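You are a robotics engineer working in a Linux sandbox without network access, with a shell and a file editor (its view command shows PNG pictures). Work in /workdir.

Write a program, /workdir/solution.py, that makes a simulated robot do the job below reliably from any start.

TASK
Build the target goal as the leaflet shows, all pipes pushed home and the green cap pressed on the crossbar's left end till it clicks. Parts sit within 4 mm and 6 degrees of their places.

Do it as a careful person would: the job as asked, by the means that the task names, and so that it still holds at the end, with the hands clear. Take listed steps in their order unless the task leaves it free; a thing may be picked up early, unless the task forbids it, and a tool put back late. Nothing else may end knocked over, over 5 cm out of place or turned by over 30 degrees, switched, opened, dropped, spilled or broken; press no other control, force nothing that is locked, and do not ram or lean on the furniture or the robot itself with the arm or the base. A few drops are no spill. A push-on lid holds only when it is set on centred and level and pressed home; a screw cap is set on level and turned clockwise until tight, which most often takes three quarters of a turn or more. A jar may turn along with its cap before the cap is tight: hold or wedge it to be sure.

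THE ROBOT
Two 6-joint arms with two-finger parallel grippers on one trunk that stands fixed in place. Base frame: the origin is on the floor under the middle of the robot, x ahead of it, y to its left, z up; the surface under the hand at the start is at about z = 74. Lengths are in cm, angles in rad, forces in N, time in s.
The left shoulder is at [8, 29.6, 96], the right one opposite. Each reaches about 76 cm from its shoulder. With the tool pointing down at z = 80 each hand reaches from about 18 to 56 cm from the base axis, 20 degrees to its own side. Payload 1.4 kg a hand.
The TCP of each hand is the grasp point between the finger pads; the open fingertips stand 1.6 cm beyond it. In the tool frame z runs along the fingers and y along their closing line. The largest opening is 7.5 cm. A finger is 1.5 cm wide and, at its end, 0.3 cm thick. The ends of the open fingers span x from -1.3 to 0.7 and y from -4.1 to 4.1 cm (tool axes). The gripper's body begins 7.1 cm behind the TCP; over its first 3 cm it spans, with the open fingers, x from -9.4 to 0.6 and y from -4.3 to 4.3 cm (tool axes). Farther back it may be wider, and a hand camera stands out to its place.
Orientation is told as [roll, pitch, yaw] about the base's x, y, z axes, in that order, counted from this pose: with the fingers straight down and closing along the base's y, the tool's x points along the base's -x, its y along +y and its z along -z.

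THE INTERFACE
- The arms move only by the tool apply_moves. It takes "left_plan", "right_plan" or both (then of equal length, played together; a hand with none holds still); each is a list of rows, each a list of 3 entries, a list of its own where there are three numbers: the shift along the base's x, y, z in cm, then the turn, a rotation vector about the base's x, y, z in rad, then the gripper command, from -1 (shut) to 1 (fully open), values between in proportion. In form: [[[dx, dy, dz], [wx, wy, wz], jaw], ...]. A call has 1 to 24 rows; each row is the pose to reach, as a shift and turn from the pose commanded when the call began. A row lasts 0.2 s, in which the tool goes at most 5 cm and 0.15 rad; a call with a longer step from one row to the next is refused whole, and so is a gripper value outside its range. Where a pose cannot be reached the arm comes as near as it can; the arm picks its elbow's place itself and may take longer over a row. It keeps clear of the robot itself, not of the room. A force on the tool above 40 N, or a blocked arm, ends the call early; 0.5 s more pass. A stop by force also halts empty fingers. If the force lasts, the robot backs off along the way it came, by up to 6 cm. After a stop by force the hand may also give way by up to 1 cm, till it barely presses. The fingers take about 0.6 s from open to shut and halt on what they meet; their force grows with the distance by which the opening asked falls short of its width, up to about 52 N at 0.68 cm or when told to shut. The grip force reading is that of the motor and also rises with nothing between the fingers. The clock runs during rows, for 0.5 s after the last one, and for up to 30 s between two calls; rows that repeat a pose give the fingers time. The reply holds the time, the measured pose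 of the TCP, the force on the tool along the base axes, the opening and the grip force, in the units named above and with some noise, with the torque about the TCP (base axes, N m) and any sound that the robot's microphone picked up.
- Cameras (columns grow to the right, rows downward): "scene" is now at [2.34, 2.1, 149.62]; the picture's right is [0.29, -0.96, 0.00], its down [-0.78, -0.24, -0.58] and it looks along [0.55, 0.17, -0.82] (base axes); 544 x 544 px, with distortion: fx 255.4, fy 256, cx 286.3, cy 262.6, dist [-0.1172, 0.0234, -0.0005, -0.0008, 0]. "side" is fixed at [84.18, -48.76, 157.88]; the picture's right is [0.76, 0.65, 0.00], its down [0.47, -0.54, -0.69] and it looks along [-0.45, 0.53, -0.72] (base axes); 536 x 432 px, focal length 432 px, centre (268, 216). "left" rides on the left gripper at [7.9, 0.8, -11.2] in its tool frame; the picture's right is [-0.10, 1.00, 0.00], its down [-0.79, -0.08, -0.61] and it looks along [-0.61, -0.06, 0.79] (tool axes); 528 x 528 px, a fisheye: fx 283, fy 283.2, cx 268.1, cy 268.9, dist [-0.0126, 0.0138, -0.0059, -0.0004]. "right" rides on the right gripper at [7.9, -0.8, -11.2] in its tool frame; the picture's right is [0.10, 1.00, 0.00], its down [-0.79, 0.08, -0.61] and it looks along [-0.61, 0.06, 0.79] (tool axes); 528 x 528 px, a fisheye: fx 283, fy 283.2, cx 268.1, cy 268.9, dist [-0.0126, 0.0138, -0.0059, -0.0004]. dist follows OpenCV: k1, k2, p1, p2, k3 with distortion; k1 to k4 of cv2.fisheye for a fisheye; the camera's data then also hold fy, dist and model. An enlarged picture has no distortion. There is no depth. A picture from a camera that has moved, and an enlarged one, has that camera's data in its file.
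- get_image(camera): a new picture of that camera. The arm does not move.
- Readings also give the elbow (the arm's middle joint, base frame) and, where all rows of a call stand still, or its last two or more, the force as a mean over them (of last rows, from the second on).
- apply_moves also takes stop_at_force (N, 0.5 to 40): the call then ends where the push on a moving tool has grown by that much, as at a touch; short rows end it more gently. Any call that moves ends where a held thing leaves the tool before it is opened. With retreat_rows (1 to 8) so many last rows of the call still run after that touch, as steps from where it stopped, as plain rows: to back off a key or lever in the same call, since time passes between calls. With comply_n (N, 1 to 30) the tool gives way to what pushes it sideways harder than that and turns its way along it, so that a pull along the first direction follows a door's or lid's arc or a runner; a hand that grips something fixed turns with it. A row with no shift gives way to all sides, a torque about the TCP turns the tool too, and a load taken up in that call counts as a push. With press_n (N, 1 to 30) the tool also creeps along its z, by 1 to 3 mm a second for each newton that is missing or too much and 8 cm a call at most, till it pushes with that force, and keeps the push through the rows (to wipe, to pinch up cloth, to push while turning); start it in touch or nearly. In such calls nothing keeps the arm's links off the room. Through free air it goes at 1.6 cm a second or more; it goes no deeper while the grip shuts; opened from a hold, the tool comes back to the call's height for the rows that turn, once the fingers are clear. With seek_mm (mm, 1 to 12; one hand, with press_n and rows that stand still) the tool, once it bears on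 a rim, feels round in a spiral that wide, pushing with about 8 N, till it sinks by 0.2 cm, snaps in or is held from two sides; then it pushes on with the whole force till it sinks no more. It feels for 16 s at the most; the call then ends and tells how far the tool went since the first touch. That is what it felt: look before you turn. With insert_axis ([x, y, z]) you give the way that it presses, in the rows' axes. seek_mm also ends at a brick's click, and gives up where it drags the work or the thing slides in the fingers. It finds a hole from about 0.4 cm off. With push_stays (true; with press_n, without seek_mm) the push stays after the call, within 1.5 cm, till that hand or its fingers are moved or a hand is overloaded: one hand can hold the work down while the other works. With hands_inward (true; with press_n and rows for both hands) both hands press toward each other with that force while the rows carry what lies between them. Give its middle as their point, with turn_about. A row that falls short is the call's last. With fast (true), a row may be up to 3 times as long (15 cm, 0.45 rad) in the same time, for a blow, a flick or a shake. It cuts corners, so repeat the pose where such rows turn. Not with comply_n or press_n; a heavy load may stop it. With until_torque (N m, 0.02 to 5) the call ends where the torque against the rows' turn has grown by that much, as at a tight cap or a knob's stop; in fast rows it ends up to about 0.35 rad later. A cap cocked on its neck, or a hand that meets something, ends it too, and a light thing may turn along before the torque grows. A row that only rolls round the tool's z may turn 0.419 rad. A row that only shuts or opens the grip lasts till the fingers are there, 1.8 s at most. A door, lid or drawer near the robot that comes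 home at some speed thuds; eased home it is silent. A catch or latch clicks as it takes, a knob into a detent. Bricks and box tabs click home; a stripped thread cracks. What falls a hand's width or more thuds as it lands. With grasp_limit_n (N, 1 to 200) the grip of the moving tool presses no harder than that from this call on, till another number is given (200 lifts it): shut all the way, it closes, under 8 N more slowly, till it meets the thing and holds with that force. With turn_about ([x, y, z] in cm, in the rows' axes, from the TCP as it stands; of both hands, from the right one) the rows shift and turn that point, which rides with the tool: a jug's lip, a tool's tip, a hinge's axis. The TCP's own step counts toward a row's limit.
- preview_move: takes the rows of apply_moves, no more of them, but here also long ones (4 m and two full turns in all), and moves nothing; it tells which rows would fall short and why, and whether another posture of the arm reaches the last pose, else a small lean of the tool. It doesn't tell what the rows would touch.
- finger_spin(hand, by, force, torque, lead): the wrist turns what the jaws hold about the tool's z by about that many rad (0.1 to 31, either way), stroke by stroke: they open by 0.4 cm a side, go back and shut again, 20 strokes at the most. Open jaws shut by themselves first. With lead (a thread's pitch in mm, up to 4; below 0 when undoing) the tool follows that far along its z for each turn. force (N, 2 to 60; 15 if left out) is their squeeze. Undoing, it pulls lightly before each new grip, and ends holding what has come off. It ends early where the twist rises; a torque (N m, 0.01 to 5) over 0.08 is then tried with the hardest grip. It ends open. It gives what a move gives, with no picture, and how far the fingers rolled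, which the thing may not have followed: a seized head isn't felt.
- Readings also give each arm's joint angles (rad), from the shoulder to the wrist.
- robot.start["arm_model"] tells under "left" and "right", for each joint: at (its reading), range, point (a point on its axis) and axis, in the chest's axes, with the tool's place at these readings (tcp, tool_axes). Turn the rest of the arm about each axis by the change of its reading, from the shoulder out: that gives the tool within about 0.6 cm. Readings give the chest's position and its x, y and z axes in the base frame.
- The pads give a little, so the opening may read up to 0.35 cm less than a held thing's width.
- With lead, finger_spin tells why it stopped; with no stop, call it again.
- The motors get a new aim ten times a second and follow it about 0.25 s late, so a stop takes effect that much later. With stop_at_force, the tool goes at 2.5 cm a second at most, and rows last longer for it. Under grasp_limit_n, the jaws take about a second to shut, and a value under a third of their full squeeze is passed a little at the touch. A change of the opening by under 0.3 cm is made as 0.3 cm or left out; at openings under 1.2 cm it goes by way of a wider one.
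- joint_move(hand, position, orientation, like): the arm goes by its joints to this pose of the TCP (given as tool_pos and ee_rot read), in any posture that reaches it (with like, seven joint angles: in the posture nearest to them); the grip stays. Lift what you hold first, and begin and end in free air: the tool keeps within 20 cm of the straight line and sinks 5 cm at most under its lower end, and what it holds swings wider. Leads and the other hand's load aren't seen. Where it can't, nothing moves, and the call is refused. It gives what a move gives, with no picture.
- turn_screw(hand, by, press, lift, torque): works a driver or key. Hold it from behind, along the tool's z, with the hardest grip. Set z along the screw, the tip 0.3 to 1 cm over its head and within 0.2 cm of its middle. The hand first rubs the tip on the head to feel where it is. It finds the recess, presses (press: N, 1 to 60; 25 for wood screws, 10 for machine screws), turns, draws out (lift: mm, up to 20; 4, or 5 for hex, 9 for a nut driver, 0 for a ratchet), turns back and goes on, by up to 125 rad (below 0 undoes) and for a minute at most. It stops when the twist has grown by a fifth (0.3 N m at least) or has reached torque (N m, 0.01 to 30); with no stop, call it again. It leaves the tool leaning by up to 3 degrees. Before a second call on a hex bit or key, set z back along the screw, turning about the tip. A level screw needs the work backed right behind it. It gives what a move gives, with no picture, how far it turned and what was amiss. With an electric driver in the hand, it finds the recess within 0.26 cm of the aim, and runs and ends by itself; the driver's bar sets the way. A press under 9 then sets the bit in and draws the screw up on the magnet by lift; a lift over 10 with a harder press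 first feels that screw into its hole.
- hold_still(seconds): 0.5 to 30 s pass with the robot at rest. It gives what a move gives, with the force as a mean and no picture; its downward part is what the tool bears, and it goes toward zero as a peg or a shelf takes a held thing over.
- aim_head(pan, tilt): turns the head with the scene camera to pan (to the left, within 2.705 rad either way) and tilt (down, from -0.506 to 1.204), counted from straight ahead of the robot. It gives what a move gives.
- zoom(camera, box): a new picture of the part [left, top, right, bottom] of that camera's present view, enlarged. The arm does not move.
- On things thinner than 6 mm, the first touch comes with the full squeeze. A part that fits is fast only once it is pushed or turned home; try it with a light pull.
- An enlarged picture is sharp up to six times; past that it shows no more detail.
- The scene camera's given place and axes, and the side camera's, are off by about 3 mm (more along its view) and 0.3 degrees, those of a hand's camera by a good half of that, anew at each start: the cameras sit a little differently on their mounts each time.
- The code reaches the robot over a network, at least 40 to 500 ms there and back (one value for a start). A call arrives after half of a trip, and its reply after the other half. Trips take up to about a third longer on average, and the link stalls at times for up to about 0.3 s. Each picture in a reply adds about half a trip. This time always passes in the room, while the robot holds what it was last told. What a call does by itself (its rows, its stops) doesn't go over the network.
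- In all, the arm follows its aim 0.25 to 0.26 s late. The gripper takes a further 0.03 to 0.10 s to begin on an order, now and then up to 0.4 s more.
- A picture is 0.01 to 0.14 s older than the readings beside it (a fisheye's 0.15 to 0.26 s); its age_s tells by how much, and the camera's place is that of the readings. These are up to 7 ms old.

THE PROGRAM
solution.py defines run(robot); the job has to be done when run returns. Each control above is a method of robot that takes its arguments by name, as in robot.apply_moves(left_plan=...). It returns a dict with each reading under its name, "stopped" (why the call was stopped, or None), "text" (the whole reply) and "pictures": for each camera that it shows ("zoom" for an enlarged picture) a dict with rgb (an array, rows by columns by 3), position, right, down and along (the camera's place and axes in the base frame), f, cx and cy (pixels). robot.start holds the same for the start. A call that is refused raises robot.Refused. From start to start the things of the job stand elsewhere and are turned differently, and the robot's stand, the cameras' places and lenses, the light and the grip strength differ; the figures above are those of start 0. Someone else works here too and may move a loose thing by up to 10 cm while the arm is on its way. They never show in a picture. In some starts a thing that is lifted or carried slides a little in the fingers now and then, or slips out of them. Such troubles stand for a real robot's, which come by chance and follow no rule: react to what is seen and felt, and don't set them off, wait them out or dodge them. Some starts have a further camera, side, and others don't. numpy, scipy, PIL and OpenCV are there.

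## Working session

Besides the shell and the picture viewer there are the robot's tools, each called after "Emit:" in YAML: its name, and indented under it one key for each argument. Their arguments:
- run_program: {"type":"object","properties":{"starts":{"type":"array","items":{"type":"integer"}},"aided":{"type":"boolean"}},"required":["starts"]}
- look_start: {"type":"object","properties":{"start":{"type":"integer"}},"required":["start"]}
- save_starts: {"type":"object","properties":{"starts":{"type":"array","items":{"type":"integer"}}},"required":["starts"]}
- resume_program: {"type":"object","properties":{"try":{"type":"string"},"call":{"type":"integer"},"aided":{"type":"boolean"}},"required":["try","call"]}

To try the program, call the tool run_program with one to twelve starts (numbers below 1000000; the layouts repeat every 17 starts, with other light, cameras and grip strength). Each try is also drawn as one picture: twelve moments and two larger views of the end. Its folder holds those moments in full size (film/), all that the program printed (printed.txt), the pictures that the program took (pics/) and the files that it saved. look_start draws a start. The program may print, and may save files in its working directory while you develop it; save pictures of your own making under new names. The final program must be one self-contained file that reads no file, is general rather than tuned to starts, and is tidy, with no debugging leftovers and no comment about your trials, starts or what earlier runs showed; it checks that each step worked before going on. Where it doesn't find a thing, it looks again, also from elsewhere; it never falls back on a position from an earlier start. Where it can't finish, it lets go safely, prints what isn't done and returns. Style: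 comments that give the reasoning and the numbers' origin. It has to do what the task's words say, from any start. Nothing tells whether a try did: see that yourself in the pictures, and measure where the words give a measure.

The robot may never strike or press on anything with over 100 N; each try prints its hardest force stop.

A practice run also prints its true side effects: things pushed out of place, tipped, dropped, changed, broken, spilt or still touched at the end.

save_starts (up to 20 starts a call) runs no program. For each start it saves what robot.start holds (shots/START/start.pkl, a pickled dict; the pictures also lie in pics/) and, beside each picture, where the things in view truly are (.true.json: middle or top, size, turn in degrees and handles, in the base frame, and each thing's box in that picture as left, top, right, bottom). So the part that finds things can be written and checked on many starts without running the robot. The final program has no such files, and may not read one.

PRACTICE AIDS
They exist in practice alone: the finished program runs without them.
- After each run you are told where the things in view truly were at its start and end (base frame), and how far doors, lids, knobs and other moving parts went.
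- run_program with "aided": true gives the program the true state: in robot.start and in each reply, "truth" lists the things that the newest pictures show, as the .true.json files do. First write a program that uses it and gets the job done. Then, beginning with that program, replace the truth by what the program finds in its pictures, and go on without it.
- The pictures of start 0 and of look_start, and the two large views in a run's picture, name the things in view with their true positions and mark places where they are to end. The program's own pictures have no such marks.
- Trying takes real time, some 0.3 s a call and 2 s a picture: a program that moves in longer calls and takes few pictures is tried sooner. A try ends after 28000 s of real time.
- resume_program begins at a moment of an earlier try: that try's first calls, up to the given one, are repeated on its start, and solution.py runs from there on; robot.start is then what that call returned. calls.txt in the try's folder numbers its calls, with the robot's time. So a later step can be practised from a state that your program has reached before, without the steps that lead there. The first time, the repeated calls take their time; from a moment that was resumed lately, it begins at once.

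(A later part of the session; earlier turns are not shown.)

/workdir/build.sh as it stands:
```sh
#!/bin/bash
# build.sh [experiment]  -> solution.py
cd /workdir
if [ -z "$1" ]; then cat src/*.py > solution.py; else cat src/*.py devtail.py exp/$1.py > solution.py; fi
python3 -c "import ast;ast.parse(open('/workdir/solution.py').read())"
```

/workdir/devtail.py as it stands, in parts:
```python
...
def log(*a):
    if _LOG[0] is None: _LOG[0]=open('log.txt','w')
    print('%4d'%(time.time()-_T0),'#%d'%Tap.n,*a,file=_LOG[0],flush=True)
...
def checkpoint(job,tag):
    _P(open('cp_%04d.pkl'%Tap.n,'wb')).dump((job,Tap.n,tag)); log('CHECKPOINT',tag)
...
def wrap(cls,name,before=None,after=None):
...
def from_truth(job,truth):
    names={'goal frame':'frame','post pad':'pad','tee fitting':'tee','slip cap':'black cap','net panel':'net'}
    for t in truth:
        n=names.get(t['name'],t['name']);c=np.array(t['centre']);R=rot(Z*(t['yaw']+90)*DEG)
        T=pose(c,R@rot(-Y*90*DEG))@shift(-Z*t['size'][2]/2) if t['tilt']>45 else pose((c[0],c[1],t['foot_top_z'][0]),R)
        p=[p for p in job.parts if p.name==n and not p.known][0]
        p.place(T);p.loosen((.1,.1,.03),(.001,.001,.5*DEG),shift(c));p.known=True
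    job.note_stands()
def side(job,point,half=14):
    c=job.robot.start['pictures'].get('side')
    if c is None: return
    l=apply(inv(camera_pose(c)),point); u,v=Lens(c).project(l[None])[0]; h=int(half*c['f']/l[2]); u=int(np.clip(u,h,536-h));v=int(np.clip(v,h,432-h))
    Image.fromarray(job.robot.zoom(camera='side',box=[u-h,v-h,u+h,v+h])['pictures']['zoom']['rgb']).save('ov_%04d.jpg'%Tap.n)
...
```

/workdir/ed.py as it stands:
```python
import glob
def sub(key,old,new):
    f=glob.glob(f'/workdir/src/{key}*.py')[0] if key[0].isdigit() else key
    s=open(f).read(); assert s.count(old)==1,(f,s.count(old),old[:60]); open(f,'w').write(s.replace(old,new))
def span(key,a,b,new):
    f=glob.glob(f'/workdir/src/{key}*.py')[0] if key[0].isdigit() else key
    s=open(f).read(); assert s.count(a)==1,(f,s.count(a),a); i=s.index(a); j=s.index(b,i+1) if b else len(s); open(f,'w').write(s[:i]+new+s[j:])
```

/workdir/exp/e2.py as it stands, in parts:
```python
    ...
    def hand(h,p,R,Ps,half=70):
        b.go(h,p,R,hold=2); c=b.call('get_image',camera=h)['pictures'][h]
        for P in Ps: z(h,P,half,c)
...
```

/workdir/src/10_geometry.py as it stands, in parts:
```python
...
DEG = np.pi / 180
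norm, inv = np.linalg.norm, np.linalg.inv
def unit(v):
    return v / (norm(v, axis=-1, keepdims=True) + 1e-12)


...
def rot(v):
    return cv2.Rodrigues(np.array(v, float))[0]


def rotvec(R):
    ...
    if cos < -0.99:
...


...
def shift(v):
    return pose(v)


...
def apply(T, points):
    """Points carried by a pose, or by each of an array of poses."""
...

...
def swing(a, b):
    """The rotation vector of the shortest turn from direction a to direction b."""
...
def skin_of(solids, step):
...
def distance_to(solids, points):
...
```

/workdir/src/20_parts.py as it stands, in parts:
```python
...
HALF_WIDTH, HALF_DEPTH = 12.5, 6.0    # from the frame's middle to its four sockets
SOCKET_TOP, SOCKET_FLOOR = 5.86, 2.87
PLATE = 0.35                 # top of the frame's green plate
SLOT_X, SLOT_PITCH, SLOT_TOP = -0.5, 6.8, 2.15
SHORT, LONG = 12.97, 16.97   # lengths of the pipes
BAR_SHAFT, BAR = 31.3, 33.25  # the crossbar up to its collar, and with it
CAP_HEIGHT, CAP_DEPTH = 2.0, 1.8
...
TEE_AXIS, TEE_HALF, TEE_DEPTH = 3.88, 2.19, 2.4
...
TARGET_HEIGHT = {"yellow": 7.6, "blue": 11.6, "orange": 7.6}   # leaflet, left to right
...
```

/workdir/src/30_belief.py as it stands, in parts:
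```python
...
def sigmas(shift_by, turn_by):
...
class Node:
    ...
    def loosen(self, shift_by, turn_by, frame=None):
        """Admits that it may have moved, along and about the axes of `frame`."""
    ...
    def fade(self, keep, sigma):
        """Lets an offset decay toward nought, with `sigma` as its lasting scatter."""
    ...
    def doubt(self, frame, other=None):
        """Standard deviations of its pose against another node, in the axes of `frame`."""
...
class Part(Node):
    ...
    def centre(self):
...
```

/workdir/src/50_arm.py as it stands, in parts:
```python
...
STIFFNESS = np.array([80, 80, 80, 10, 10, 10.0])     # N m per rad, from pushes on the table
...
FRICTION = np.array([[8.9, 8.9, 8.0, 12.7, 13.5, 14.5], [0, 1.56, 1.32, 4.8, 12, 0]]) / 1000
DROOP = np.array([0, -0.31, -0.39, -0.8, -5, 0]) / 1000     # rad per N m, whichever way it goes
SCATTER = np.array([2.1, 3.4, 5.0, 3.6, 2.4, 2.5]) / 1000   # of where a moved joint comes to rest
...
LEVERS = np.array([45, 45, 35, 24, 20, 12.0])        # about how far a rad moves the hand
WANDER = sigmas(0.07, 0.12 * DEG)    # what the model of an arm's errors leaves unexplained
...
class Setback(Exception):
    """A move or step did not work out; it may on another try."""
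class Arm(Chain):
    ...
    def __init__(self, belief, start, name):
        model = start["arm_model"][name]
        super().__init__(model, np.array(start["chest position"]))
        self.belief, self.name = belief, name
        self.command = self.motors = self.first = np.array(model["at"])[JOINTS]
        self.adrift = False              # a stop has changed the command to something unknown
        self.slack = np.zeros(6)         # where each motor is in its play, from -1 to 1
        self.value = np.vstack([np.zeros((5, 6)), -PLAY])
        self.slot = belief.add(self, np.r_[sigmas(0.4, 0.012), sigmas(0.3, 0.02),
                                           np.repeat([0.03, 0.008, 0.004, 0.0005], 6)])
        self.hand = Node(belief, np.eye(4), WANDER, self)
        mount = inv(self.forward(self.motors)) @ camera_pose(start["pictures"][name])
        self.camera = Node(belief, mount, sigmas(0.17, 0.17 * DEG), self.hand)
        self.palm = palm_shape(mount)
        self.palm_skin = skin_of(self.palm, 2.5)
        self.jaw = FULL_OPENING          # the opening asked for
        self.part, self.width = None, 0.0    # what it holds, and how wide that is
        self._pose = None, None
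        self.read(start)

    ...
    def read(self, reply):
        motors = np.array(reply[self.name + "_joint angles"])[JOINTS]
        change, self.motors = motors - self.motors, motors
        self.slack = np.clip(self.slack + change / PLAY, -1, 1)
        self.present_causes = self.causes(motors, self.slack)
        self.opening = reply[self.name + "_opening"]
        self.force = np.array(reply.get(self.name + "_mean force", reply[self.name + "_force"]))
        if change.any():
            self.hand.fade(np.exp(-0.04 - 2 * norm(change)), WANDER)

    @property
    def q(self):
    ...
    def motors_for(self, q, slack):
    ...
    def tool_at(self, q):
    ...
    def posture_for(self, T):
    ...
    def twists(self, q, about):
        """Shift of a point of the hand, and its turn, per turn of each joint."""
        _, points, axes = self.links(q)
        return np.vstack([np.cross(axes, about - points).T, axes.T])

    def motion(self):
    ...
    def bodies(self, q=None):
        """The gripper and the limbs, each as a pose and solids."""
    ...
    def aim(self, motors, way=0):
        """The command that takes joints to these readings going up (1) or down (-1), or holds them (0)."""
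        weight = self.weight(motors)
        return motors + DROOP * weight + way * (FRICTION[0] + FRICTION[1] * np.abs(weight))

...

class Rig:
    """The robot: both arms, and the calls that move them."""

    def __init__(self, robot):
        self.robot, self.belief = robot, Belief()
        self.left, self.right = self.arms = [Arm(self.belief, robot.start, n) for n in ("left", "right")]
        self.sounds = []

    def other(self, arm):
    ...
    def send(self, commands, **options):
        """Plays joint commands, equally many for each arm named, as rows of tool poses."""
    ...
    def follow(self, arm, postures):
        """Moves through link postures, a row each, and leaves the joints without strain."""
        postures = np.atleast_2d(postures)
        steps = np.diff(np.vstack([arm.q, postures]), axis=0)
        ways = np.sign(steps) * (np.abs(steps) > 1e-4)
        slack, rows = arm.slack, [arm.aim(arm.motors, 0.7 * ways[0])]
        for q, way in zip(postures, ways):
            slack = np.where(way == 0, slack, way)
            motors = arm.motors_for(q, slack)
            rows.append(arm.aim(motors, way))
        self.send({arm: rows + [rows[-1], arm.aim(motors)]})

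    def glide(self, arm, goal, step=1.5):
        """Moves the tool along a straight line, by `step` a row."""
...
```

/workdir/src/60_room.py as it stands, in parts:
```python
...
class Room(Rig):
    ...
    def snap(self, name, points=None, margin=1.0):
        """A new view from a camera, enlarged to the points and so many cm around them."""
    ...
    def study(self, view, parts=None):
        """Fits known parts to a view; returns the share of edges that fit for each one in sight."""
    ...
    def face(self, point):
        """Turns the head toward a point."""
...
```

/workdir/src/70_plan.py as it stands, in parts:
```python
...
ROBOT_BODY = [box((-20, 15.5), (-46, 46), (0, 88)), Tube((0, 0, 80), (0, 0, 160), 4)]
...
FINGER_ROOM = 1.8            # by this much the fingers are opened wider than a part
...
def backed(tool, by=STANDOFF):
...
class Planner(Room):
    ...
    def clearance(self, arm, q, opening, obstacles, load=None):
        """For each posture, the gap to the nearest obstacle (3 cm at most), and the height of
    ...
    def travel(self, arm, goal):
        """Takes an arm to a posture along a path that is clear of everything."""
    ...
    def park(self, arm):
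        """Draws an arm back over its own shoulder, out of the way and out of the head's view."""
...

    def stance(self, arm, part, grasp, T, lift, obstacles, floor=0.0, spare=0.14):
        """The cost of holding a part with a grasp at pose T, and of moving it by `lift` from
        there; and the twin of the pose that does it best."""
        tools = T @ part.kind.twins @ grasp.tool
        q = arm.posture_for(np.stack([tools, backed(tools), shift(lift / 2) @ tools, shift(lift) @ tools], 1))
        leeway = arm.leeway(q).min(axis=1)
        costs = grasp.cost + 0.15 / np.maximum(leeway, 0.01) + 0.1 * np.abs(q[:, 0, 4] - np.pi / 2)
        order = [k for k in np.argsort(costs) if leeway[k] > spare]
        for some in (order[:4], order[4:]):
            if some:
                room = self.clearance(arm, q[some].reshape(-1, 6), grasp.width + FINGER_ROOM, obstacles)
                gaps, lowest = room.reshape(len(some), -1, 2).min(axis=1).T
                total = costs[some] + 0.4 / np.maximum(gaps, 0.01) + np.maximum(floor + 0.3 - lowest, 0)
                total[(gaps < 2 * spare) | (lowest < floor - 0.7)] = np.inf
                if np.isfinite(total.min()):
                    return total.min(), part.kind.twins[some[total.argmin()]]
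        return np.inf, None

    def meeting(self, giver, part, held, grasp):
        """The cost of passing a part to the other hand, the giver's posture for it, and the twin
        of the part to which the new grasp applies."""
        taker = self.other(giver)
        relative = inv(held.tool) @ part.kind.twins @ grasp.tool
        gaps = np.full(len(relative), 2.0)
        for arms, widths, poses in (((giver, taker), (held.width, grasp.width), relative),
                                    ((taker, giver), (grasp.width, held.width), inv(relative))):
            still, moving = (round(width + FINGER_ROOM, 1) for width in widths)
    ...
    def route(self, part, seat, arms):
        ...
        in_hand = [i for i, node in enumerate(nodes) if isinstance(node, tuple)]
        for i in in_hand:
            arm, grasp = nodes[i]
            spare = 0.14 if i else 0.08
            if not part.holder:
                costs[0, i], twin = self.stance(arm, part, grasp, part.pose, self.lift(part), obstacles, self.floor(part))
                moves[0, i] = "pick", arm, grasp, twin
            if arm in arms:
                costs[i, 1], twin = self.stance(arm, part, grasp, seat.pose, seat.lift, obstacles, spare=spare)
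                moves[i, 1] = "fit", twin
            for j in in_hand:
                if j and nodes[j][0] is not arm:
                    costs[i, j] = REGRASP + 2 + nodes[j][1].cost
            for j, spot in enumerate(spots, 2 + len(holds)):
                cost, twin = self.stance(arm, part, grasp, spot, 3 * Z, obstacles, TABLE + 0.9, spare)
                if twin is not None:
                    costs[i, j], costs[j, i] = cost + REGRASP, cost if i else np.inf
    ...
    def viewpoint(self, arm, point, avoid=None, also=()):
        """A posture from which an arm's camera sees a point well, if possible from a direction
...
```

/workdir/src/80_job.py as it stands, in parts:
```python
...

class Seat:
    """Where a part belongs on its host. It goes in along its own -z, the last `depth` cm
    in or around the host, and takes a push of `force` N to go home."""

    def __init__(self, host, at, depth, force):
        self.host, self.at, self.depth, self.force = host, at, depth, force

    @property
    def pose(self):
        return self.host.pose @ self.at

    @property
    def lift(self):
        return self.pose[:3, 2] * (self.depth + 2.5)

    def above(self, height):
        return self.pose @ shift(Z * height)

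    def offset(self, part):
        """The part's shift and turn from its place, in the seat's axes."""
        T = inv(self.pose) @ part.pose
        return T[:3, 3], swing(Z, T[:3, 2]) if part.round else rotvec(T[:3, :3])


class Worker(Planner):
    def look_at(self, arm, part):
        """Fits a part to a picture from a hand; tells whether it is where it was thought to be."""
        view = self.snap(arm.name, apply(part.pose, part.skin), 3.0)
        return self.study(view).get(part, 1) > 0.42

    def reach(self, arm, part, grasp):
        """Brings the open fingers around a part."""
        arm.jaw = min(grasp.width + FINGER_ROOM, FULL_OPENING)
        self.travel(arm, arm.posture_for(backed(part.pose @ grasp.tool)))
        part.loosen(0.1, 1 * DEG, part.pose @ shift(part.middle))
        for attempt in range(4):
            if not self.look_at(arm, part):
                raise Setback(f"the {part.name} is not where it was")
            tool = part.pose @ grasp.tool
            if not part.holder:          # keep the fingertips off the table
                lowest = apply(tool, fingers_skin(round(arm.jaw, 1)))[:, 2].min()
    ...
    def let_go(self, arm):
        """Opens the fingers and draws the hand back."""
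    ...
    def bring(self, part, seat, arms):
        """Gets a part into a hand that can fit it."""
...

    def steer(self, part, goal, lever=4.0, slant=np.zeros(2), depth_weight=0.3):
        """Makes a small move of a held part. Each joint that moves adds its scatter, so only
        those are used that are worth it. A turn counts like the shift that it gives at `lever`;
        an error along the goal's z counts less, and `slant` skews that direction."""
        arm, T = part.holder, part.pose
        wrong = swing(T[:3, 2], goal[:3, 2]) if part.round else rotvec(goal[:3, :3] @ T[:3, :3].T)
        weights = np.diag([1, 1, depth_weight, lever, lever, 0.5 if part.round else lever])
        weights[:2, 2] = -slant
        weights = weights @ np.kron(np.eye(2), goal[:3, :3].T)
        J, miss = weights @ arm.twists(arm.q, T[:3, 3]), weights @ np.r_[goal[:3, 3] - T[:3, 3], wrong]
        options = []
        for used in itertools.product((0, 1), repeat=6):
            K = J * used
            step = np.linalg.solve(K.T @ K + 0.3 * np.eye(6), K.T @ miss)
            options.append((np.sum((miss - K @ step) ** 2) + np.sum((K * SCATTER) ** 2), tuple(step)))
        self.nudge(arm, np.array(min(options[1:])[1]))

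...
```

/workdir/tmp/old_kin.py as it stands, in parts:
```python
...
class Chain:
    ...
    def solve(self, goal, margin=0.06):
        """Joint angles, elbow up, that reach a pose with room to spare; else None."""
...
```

View /workdir/tmp/m.png

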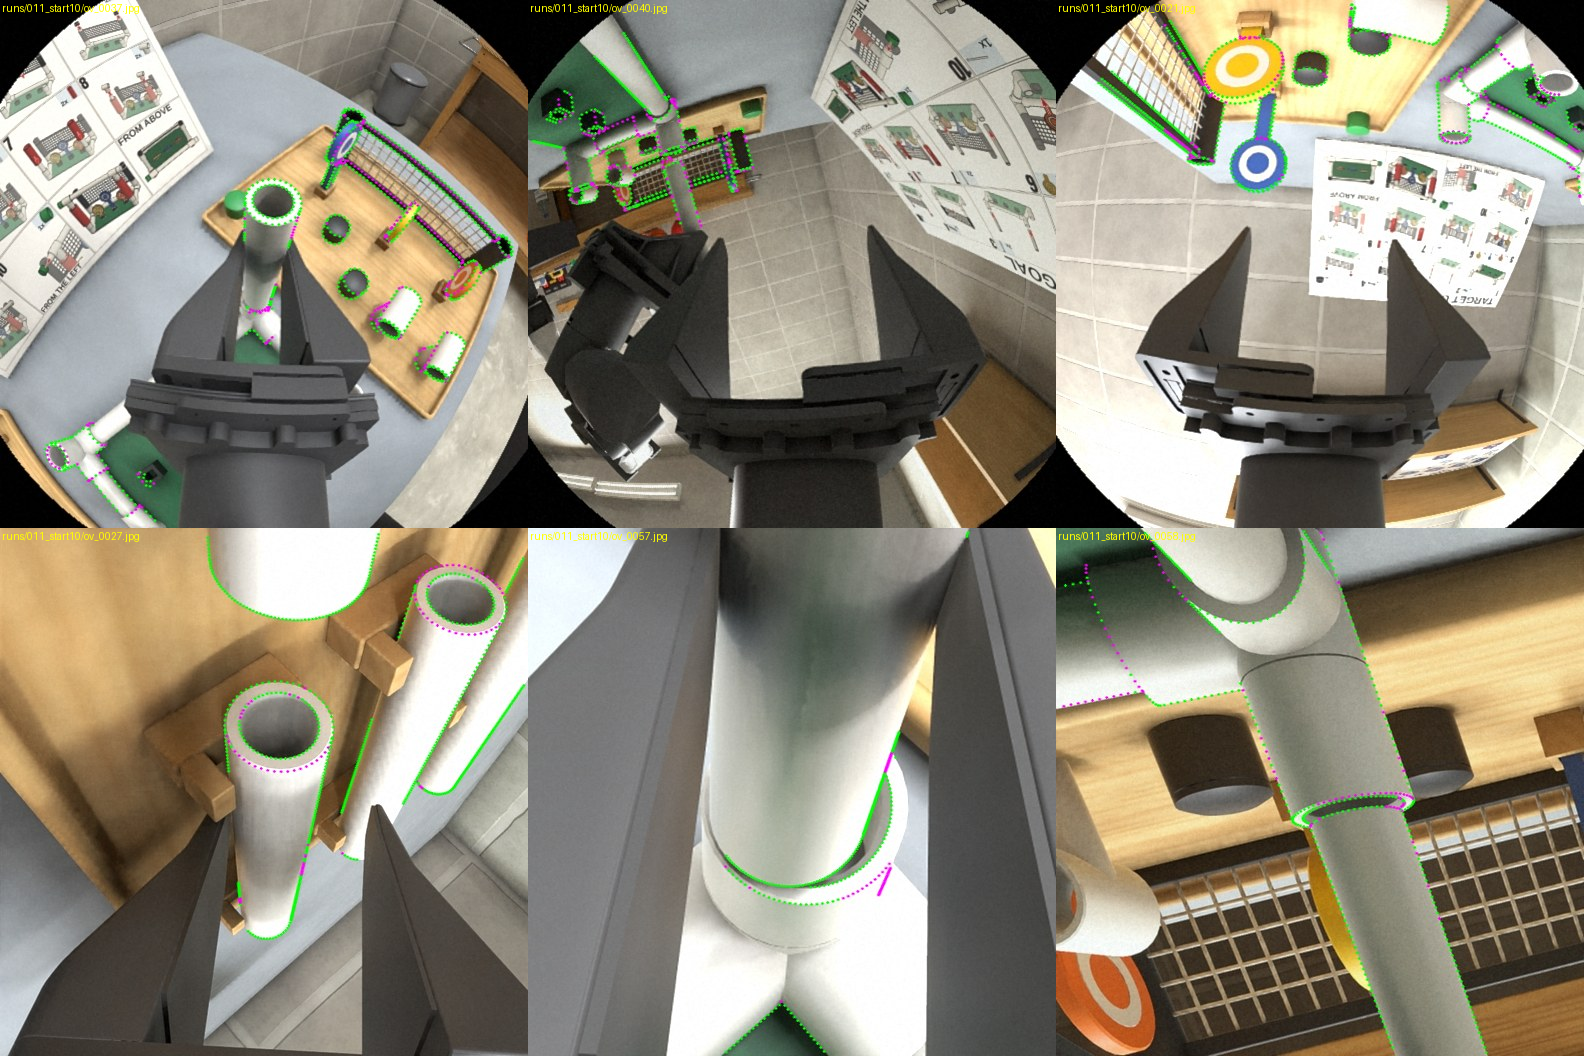

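```bash
cd /workdir && python3 - <<'E'
from ed import *
sub('50','''        self.slack = np.zeros(6)         # where each motor is in its play, from -1 to 1
''','''        self.slack = np.zeros(6)         # where each motor is in its play, from -1 to 1
        self.sticking = np.zeros((2, 6))     # friction met lately beyond the model's, down and up
''')
sub('50','''            self.hand.fade(np.exp(-0.04 - 2 * norm(change)), WANDER)
''','''            self.hand.fade(np.exp(-0.04 - 2 * norm(change)), WANDER)
            self.sticking *= np.exp(-2 * norm(change))
''')
sub('50','''        return np.vstack([np.cross(axes, about - points).T, axes.T])
''','''        return np.concatenate([np.cross(axes, about - points), axes], -1).swapaxes(-1, -2)
''')
span('50','''        return motors + DROOP * weight + way''','''class Rig:''','''        friction = FRICTION[0] + FRICTION[1] * np.abs(weight) + np.where(way < 0, *self.sticking)
        return motors + DROOP * weight + way * friction

    def strain(self, q, force, at):
        """What to add to the commands so that the hand pushes with this force at a point."""
        return force @ self.twists(q, at)[..., :3, :] / 100 / STIFFNESS


''')
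sub('50','''        self.send({arm: rows + [rows[-1], arm.aim(motors)]})
''','''        before = arm.motors
        self.send({arm: rows + [rows[-1], arm.aim(motors)]})
        # A joint that stuck, or fell short by more than chance, is led farther next time.
        short = (motors - arm.motors) * way
        short *= np.abs(short) / (np.abs(short) + 2 * SCATTER) + 0.5 * (np.abs(arm.motors - before) < 0.0015)
        arm.sticking = np.clip(arm.sticking + short * [way < 0, way > 0], -FRICTION[0], 2 * FRICTION[0])
''')
span('70','    def stance(','    def meeting(','''    def stance(self, arm, part, grasp, T, lift, obstacles, floor=0.0, spare=0.14, push=0.0):
        """The cost of holding a part with a grasp at pose T, of moving it by `lift` from there and
        of pushing it the other way; and the twin of the pose that does it best."""
        tools = T @ part.kind.twins @ grasp.tool
        q = arm.posture_for(np.stack([tools, backed(tools), shift(lift / 2) @ tools, shift(lift) @ tools], 1))
        strain = arm.strain(q[:, 0], -push * unit(lift), T[:3, 3])
        pushing = q[:, 0] + strain
        leeway = np.minimum(arm.leeway(q).min(axis=1), arm.leeway(pushing) + 0.1)
        costs = (grasp.cost + 0.15 / np.maximum(leeway, 0.01) + 0.1 * np.abs(q[:, 0, 4] - np.pi / 2)
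                 + norm(strain, axis=1))
        # The robot refuses a command that would take the hand into its body, even as a push.
        refused = distance_to(ROBOT_BODY, apply(arm.tool_at(pushing), arm.outline)).min(axis=1) < 3
        order = [k for k in np.argsort(costs) if leeway[k] > spare and not refused[k]]
        for some in (order[:4], order[4:]):
            if some:
                room = self.clearance(arm, q[some].reshape(-1, 6), grasp.width + FINGER_ROOM, obstacles)
                gaps, lowest = room.reshape(len(some), -1, 2).min(axis=1).T
                total = costs[some] + 0.4 / np.maximum(gaps, 0.01) + np.maximum(floor + 0.3 - lowest, 0)
                total[(gaps < 2 * spare) | (lowest < floor - 0.7)] = np.inf
                if np.isfinite(total.min()):
                    return total.min(), part.kind.twins[some[total.argmin()]]
        return np.inf, None

''')
sub('50','''        self.palm_skin = skin_of(self.palm, 2.5)
''','''        self.palm_skin = skin_of(self.palm, 2.5)
        self.outline = np.vstack([self.palm[0].corners, self.palm[-1].b, 1.6 * Z])
''')
sub('70','''seat.pose, seat.lift, obstacles, spare=spare)''','''seat.pose, seat.lift, obstacles, 0, spare, seat.force)''')
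span('80','class Seat:','class Worker','''class Seat:
    """Where a part belongs. It goes in along its own -z and takes `force` N to go home.

    `mouths` lists for each opening or pipe end that it meets: the host, the point of the host,
    and the point of the part that arrives there when `depth` cm are still to go. `play` is how
    far off it may arrive. `gates` lists all the heights at which the part has to be lined up."""

    def __init__(self, frame, mouths, depth, force, play, axes=np.eye(3), gates=None):
        self.frame, self.depth, self.force, self.play, self.axes = frame, depth, force, play, axes
        self.hosts, self.points, tips = zip(*mouths)
        self.tips, self.gates = np.array(tips, float), gates or [depth]

    @property
    def mouths(self):
        return np.array([apply(host.pose, point) for host, point in zip(self.hosts, self.points)])

    @property
    def pose(self):
        R, mouths = self.frame.pose[:3, :3] @ self.axes, self.mouths
        R = rot(swing(R @ (self.tips[-1] - self.tips[0]), mouths[-1] - mouths[0])) @ R
        return pose(mouths.mean(axis=0), R) @ shift(-self.tips.mean(axis=0) - self.depth * Z)

    @property
    def lift(self):
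        return self.pose[:3, 2] * (self.gates[0] + 2.5)

    def offset(self, part):
        """The part's shift and turn from its place, in the seat's axes."""
        T = inv(self.pose) @ part.pose
        return T[:3, 3], swing(Z, T[:3, 2]) if part.round else rotvec(T[:3, :3])

    def height(self, part):
        return self.offset(part)[0][2]

    def in_line(self, part, height, aside=(0, 0)):
        """The part's pose when it is lined up and has this far to go."""
        goal = self.pose @ shift((*aside, height))
        if part.round:
            goal[:3, :3] = rot(swing(part.pose[:3, 2], goal[:3, 2])) @ part.pose[:3, :3]
        return goal


''')
span('80','    def steer(',None,'''    def steer(self, part, goal, lever, slant):
        """Makes a small move of a held part. Each joint that moves adds its scatter, so only
        those are used that are worth it. A turn counts like the shift that it gives at `lever`;
        an error along the goal's z counts less, and `slant` skews that direction."""
        arm, T = part.holder, part.pose
        weights = np.diag([1, 1, 0.3, lever, lever, 0.5 if part.round else lever])
        weights[:2, 2] = -slant
        weights = weights @ np.kron(np.eye(2), goal[:3, :3].T)
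        J = weights @ arm.twists(arm.q, T[:3, 3])
        miss = weights @ np.r_[goal[:3, 3] - T[:3, 3], rotvec(goal[:3, :3] @ T[:3, :3].T)]
        options = []
        for used in itertools.product((0, 1), repeat=6):
            K = J * used
            step = np.linalg.solve(K.T @ K + 0.3 * np.eye(6), K.T @ miss)
            options.append((np.sum((miss - K @ step) ** 2) + np.sum((K * SCATTER) ** 2), tuple(step)))
        step = np.array(min(options[1:])[1])
        self.follow(arm, np.linspace(arm.q, arm.q + step, int(norm(step * LEVERS) / 0.4) + 2)[1:])

    def watch(self, part, seat, cameras):
        """Looks at a held part and the mouths of its seat."""
        part.loosen((0.02, 0.003, 0.02), np.array([0.03, 0.2, 0.03]) * DEG, part.holder.hand.pose)
        self.frame.loosen((0.03, 0.03, 0.002), (0, 0, 0.1 * DEG))
        for name, mouth in itertools.product(cameras, seat.mouths):
            marks = mouth + np.outer((-2, 4), seat.pose[:3, 2])
            self.study(self.snap(name, marks, 2.5), [p for p in self.known if p.fitted or p is part])

    def post_helper(self, part, seat):
        """Sends the other hand to watch the seat; returns the names of the cameras to use."""
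        arm, helper = part.holder, self.other(part.holder)
        mouth = min(seat.mouths, key=lambda at: norm(at - part.pose[:3, 3]) + 0.1 * norm(at - helper.base))
        lowest = arm.bodies(arm.posture_for(seat.in_line(part, 0) @ inv(part.value)))
        posture = None if helper.part else self.viewpoint(helper, mouth, mouth - arm.camera.pose[:3, 3], lowest)
        if posture is None:
            return [arm.name, "scene"]
        self.travel(helper, posture)
        self.study(self.snap(helper.name))
        return [arm.name, helper.name]

    def enter(self, part, seat, gate, cameras):
        """Lines a held part up just short of a mouth and puts it in."""
        arm = part.holder
        lever = max(4.0, norm(seat.tips, axis=1).max())
        for attempt in range(24):
            self.watch(part, seat, cameras)
            place, tilt = seat.offset(part)
            height = place[2] - gate
            if height < -0.2 and norm(place[:2]) < 0.3:
                return
            # The surest way in is an arc of the shoulder alone, aimed through the mouth.
            arc = arm.twists(arm.q, part.pose[:3, 3])[:3, 1] @ seat.pose[:3, :3]
            slant = arc[:2] / arc[2] if norm(arc[:2]) < 0.8 * abs(arc[2]) else np.zeros(2)
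            misses = (place + np.cross(tilt, seat.tips))[:, :2] - slant * height
            ready = height < 0.8 and max(norm(misses, axis=1).max() / seat.play, norm(tilt) / DEG) < 1 + attempt / 8
            aim = -0.6 if ready else max(0.35, height / 3)
            self.steer(part, seat.in_line(part, gate + aim, slant * aim), lever, slant)
            if ready and seat.height(part) - gate > -0.4:
                self.press(part, seat, 4)
        raise Setback(f"the {part.name} does not go in")

    def press(self, part, seat, force):
        """Leans on a held part with a force along its seat, and keeps it in line."""
        arm = part.holder
        q = arm.posture_for(seat.in_line(part, seat.height(part)) @ inv(part.value))
        push, at = -force * seat.pose[:3, 2], part.pose[:3, 3]
        commands = {arm: arm.aim(arm.motors_for(q, arm.slack)) + arm.strain(q, push, at)}
        if backer := seat.hosts[0].holder:
            commands[backer] = backer.aim(backer.anchor) + backer.strain(backer.q, -push, at)
        self.send({a: [*np.linspace(a.command, goal, 4)[1:], goal, goal] for a, goal in commands.items()})

    def slide(self, part, seat, until):
        """Moves a loosely fitting part on along its seat, a short way at a time."""
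        for _ in range(14):
            goal = max(seat.height(part) - 3, until)
            self.glide(part.holder, seat.in_line(part, goal) @ inv(part.value), 0.6)
            if goal == until or seat.height(part) > goal + 1:
                return

    def push_home(self, part, seat):
        """Raises the push whenever the part stops, up to the seat's force, and eases off."""
        force = 4
        for _ in range(30):
            before = seat.height(part)
            self.press(part, seat, force)
            if before - seat.height(part) < 0.4:
                if force >= seat.force:
                    break
                force += 4
        for share in (0.5, 0.15, 0):
            self.press(part, seat, force * share)

    def insert(self, part, seat):
        arm = part.holder
        self.travel(arm, arm.posture_for(shift(seat.lift) @ seat.pose @ inv(part.value)))
        part.loosen((0.2, 0.01, 0.2), np.array([0.2, 2, 0.2]) * DEG, arm.hand.pose)
        self.study(self.snap(arm.name))
        for gate, after in itertools.pairwise(seat.gates + [-2]):
            cameras = self.post_helper(part, seat)
            self.enter(part, seat, gate, cameras)
            if seat.force < FIRM:
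                self.slide(part, seat, after + 2)
        self.push_home(part, seat)
        arm.hand.loosen(0.15, 0.5 * DEG)
        self.frame.loosen((0.2, 0.2, 0.01), (0, 0, 1 * DEG))
        self.watch(part, seat, cameras)
        part.fitted = True
        self.let_go(arm)
        part.loosen(0.1, 1 * DEG)
        self.frame.loosen((0.1, 0.1, 0.01), (0, 0, 0.5 * DEG))
        for name in cameras:
            self.study(self.snap(name, apply(part.pose, part.skin), 4.0))

    def steps(self):
        """The leaflet's steps in order: yields a part's name, its seat and the arms that may fit it."""
        frame, origin = self.frame, np.zeros(3)

        def fitted(name):
            return sorted((p for p in self.parts if p.name == name and p.fitted), key=lambda p: -p.centre[1])

        def sockets(name, x):
            for y in (HALF_WIDTH, -HALF_WIDTH):
                yield name, Seat(frame, [(frame, (x, y, SOCKET_TOP), origin)], SOCKET_TOP - SOCKET_FLOOR, FIRM, 0.08)

        def posts(name, host, length, depth, force, play):
            for pipe in fitted(host):
                yield name, Seat(frame, [(pipe, length * Z, origin)], depth, force, play)

        yield from sockets("short pipe", HALF_DEPTH)
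        tops = [(pipe, SHORT * Z, y * Y) for pipe, y in zip(fitted("short pipe"), (HALF_WIDTH, -HALF_WIDTH))]
        yield "net", Seat(frame, tops, SOCKET_FLOOR + SHORT - SOCKET_TOP, LIGHT, 0.12)
        yield from posts("black cap", "short pipe", SHORT, CAP_DEPTH, FIRM, 0.08)
        for colour, y in zip(TARGET_HEIGHT, (SLOT_PITCH, 0, -SLOT_PITCH)):
            yield colour + " target", Seat(frame, [(frame, (SLOT_X, y, SLOT_TOP), origin)], SLOT_TOP - PLATE, 8, 0.04)
        yield from sockets("long pipe", -HALF_DEPTH)
        yield from posts("pad", "long pipe", LONG, SOCKET_FLOOR + LONG - SOCKET_TOP, LIGHT, 0.12)
        yield from posts("tee", "long pipe", LONG, TEE_DEPTH, FIRM, 0.08)
        barrels = [(tee, (0, -TEE_HALF, TEE_AXIS), z * Z) for tee, z in zip(fitted("tee"), (0, 2 * HALF_WIDTH))]
        last = BAR_SHAFT - 2 * HALF_WIDTH
        yield "crossbar", Seat(frame, barrels, last, LIGHT, 0.12, rot(X * np.pi / 2), [BAR_SHAFT, last])
        yield "green cap", Seat(frame, [(fitted("crossbar")[0], origin, origin)], CAP_DEPTH, FIRM, 0.08, rot(-X * np.pi / 2))
''')
sub('80','''

class Seat:''','''
FIRM, LIGHT = 32, 4          # N for push fits (they take up to about 25) and for loose ones


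class Seat:''')
E
cat >> devtail.py <<'E'
def _watch(s,r,c,dt,part,seat,*a,**k):
    o=seat.offset(part); log('OFFSET',o[0],o[1]/DEG,'gates',np.array(seat.gates),'doubt',part.doubt(part.pose,seat.hosts[0])*sigmas(1,1/DEG))
wrap(Worker,'watch',after=_watch)
def _press(s,r,c,dt,part,seat,force,*a,**k):
    o=seat.offset(part); log('  press',force,'F',part.holder.force.round(1),o[0],o[1]/DEG,part.holder.opening)
wrap(Worker,'press',after=_press)
def truth_report(job):
    """believed against true places, frame axes"""
    t=job.robot.last.get('truth')
    if not t: return
    names={'goal frame':'frame','post pad':'pad','tee fitting':'tee','slip cap':'black cap','net panel':'net'}
    fr=[x for x in t if x['name']=='goal frame']
    if not fr: return
    c=np.array(fr[0]['centre']); F=pose((c[0],c[1],74),rot(Z*(fr[0]['yaw']+90)*DEG))
    log('TRUE frame',c,fr[0]['yaw'],fr[0]['tilt'],'believed',job.frame.pose[:3,3])
    for p in job.parts[2:]:
        if p.fitted:
            xs=[x for x in t if names.get(x['name'],x['name'])==p.name]
            if xs:
                x=min(xs,key=lambda x:norm(np.array(x['centre'])-p.centre))
                log('TRUE',p.name,apply(inv(F),x['centre']),'yaw %.1f tilt %.1f'%(x['yaw']-fr[0]['yaw'],x['tilt']),np.array(x['foot_top_z'])-74,'believed',apply(inv(job.frame.pose),p.centre),rotvec((inv(job.frame.pose)@p.pose)[:3,:3])/DEG)
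E
cat > exp/f1.py <<'E'
def warm(job):
    for a in job.arms: job.study(job.snap(a.name))
    for a in job.arms: job.park(a)
    job.study(job.face(job.frame.centre))
    for a in job.arms:
        job.study(job.snap(a.name))
        for pt,av in ((job.frame.centre,X),(job.frame.centre+a.side*25*Y,Y)):
            job.travel(a,job.viewpoint(a,pt+6*Z,av)); job.study(job.snap(a.name))
        job.park(a)
def experiment(robot,job,tag):
    if job is None:
        job=Worker(robot); from_truth(job,robot.start['truth']); warm(job); tag=0
        checkpoint(job,0)
    for i,(name,seat) in enumerate(job.steps()):
        if i<tag: continue
        if i>=STOP: break
        log('STEP',i,name)
        part=min((p for p in job.known if p.name==name and not p.fitted),key=lambda p:norm(p.centre-seat.mouths[0]))
        job.bring(part,seat,job.arms)
        job.insert(part,seat)
        side(job,job.frame.centre+8*Z,20); truth_report(job); log('END',seat.offset(part)[0],seat.offset(part)[1]/DEG)
        checkpoint(job,i+1)
STOP=15
E
./build.sh f1
```

```text
(no output)
```

Emit:
run_program:
  starts: [10]
  aided: true

```text
start 10: the program ran to its end; ended at 643 s after 420 calls; force stops 0; side effects: none; picture: runs/012_start10/film.png
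truly, at the start (base frame, cm): goal frame middle [46.0, -6.0, 76.9], turned -96.0 degrees; long pipe middle [37.4, 23.1, 76.9], turned -90.0 degrees; short pipe middle [55.9, 23.3, 76.9], turned -90.0 degrees; post pad middle [32.5, 34.3, 80.1], turned 24.0 degrees; tee fitting middle [31.8, -28.0, 77.3], turned -90.0 degrees; slip cap middle [44.7, -28.4, 75.7], turned 167.0 degrees; long pipe middle [37.5, 17.6, 76.9], turned -90.0 degrees; short pipe middle [56.0, 17.8, 76.9], turned -90.0 degrees; post pad middle [42.4, 34.8, 80.1], turned 175.0 degrees; tee fitting middle [39.3, -28.0, 77.3], turned -90.0 degrees; slip cap middle [50.2, -32.4, 75.7], turned 180.0 degrees; net panel middle [44.8, -43.5, 78.6], turned 0.0 degrees; yellow target middle [44.8, -36.5, 78.4], turned -90.0 degrees; blue target middle [54.8, -36.5, 80.4], turned -90.0 degrees; orange target middle [34.8, -36.5, 78.4], turned -90.0 degrees; crossbar middle [45.9, 28.7, 76.9], turned -90.0 degrees
truly, at the end (base frame, cm): goal frame middle [46.0, -6.0, 76.9], turned -96.0 degrees; long pipe middle [37.4, 23.1, 76.9], turned -90.0 degrees; short pipe middle [50.8, -19.0, 83.4], turned -174.0 degrees; post pad middle [32.5, 34.3, 80.1], turned 24.0 degrees; tee fitting middle [31.8, -28.0, 77.3], turned -90.0 degrees; slip cap middle [53.2, 5.9, 89.2], turned -164.0 degrees; long pipe middle [37.5, 17.6, 76.9], turned -90.0 degrees; short pipe middle [53.2, 5.9, 83.4], turned -2.0 degrees; post pad middle [42.4, 34.8, 80.1], turned 175.0 degrees; tee fitting middle [39.3, -28.0, 77.3], turned -90.0 degrees; slip cap middle [50.8, -19.0, 89.2], turned -79.0 degrees; net panel middle [52.0, -6.6, 83.9], turned 84.0 degrees; yellow target middle [46.2, 0.8, 78.3], turned -96.0 degrees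; blue target middle [45.5, -6.0, 80.2], turned -95.0 degrees; orange target middle [34.8, -36.5, 78.4], turned -90.0 degrees; crossbar middle [45.9, 28.7, 76.9], turned -90.0 degrees
 1450, in route
    raise Setback(f"no way to bring the {part.name} to its place")
<run_path>.Setback: no way to bring the orange target to its place
```

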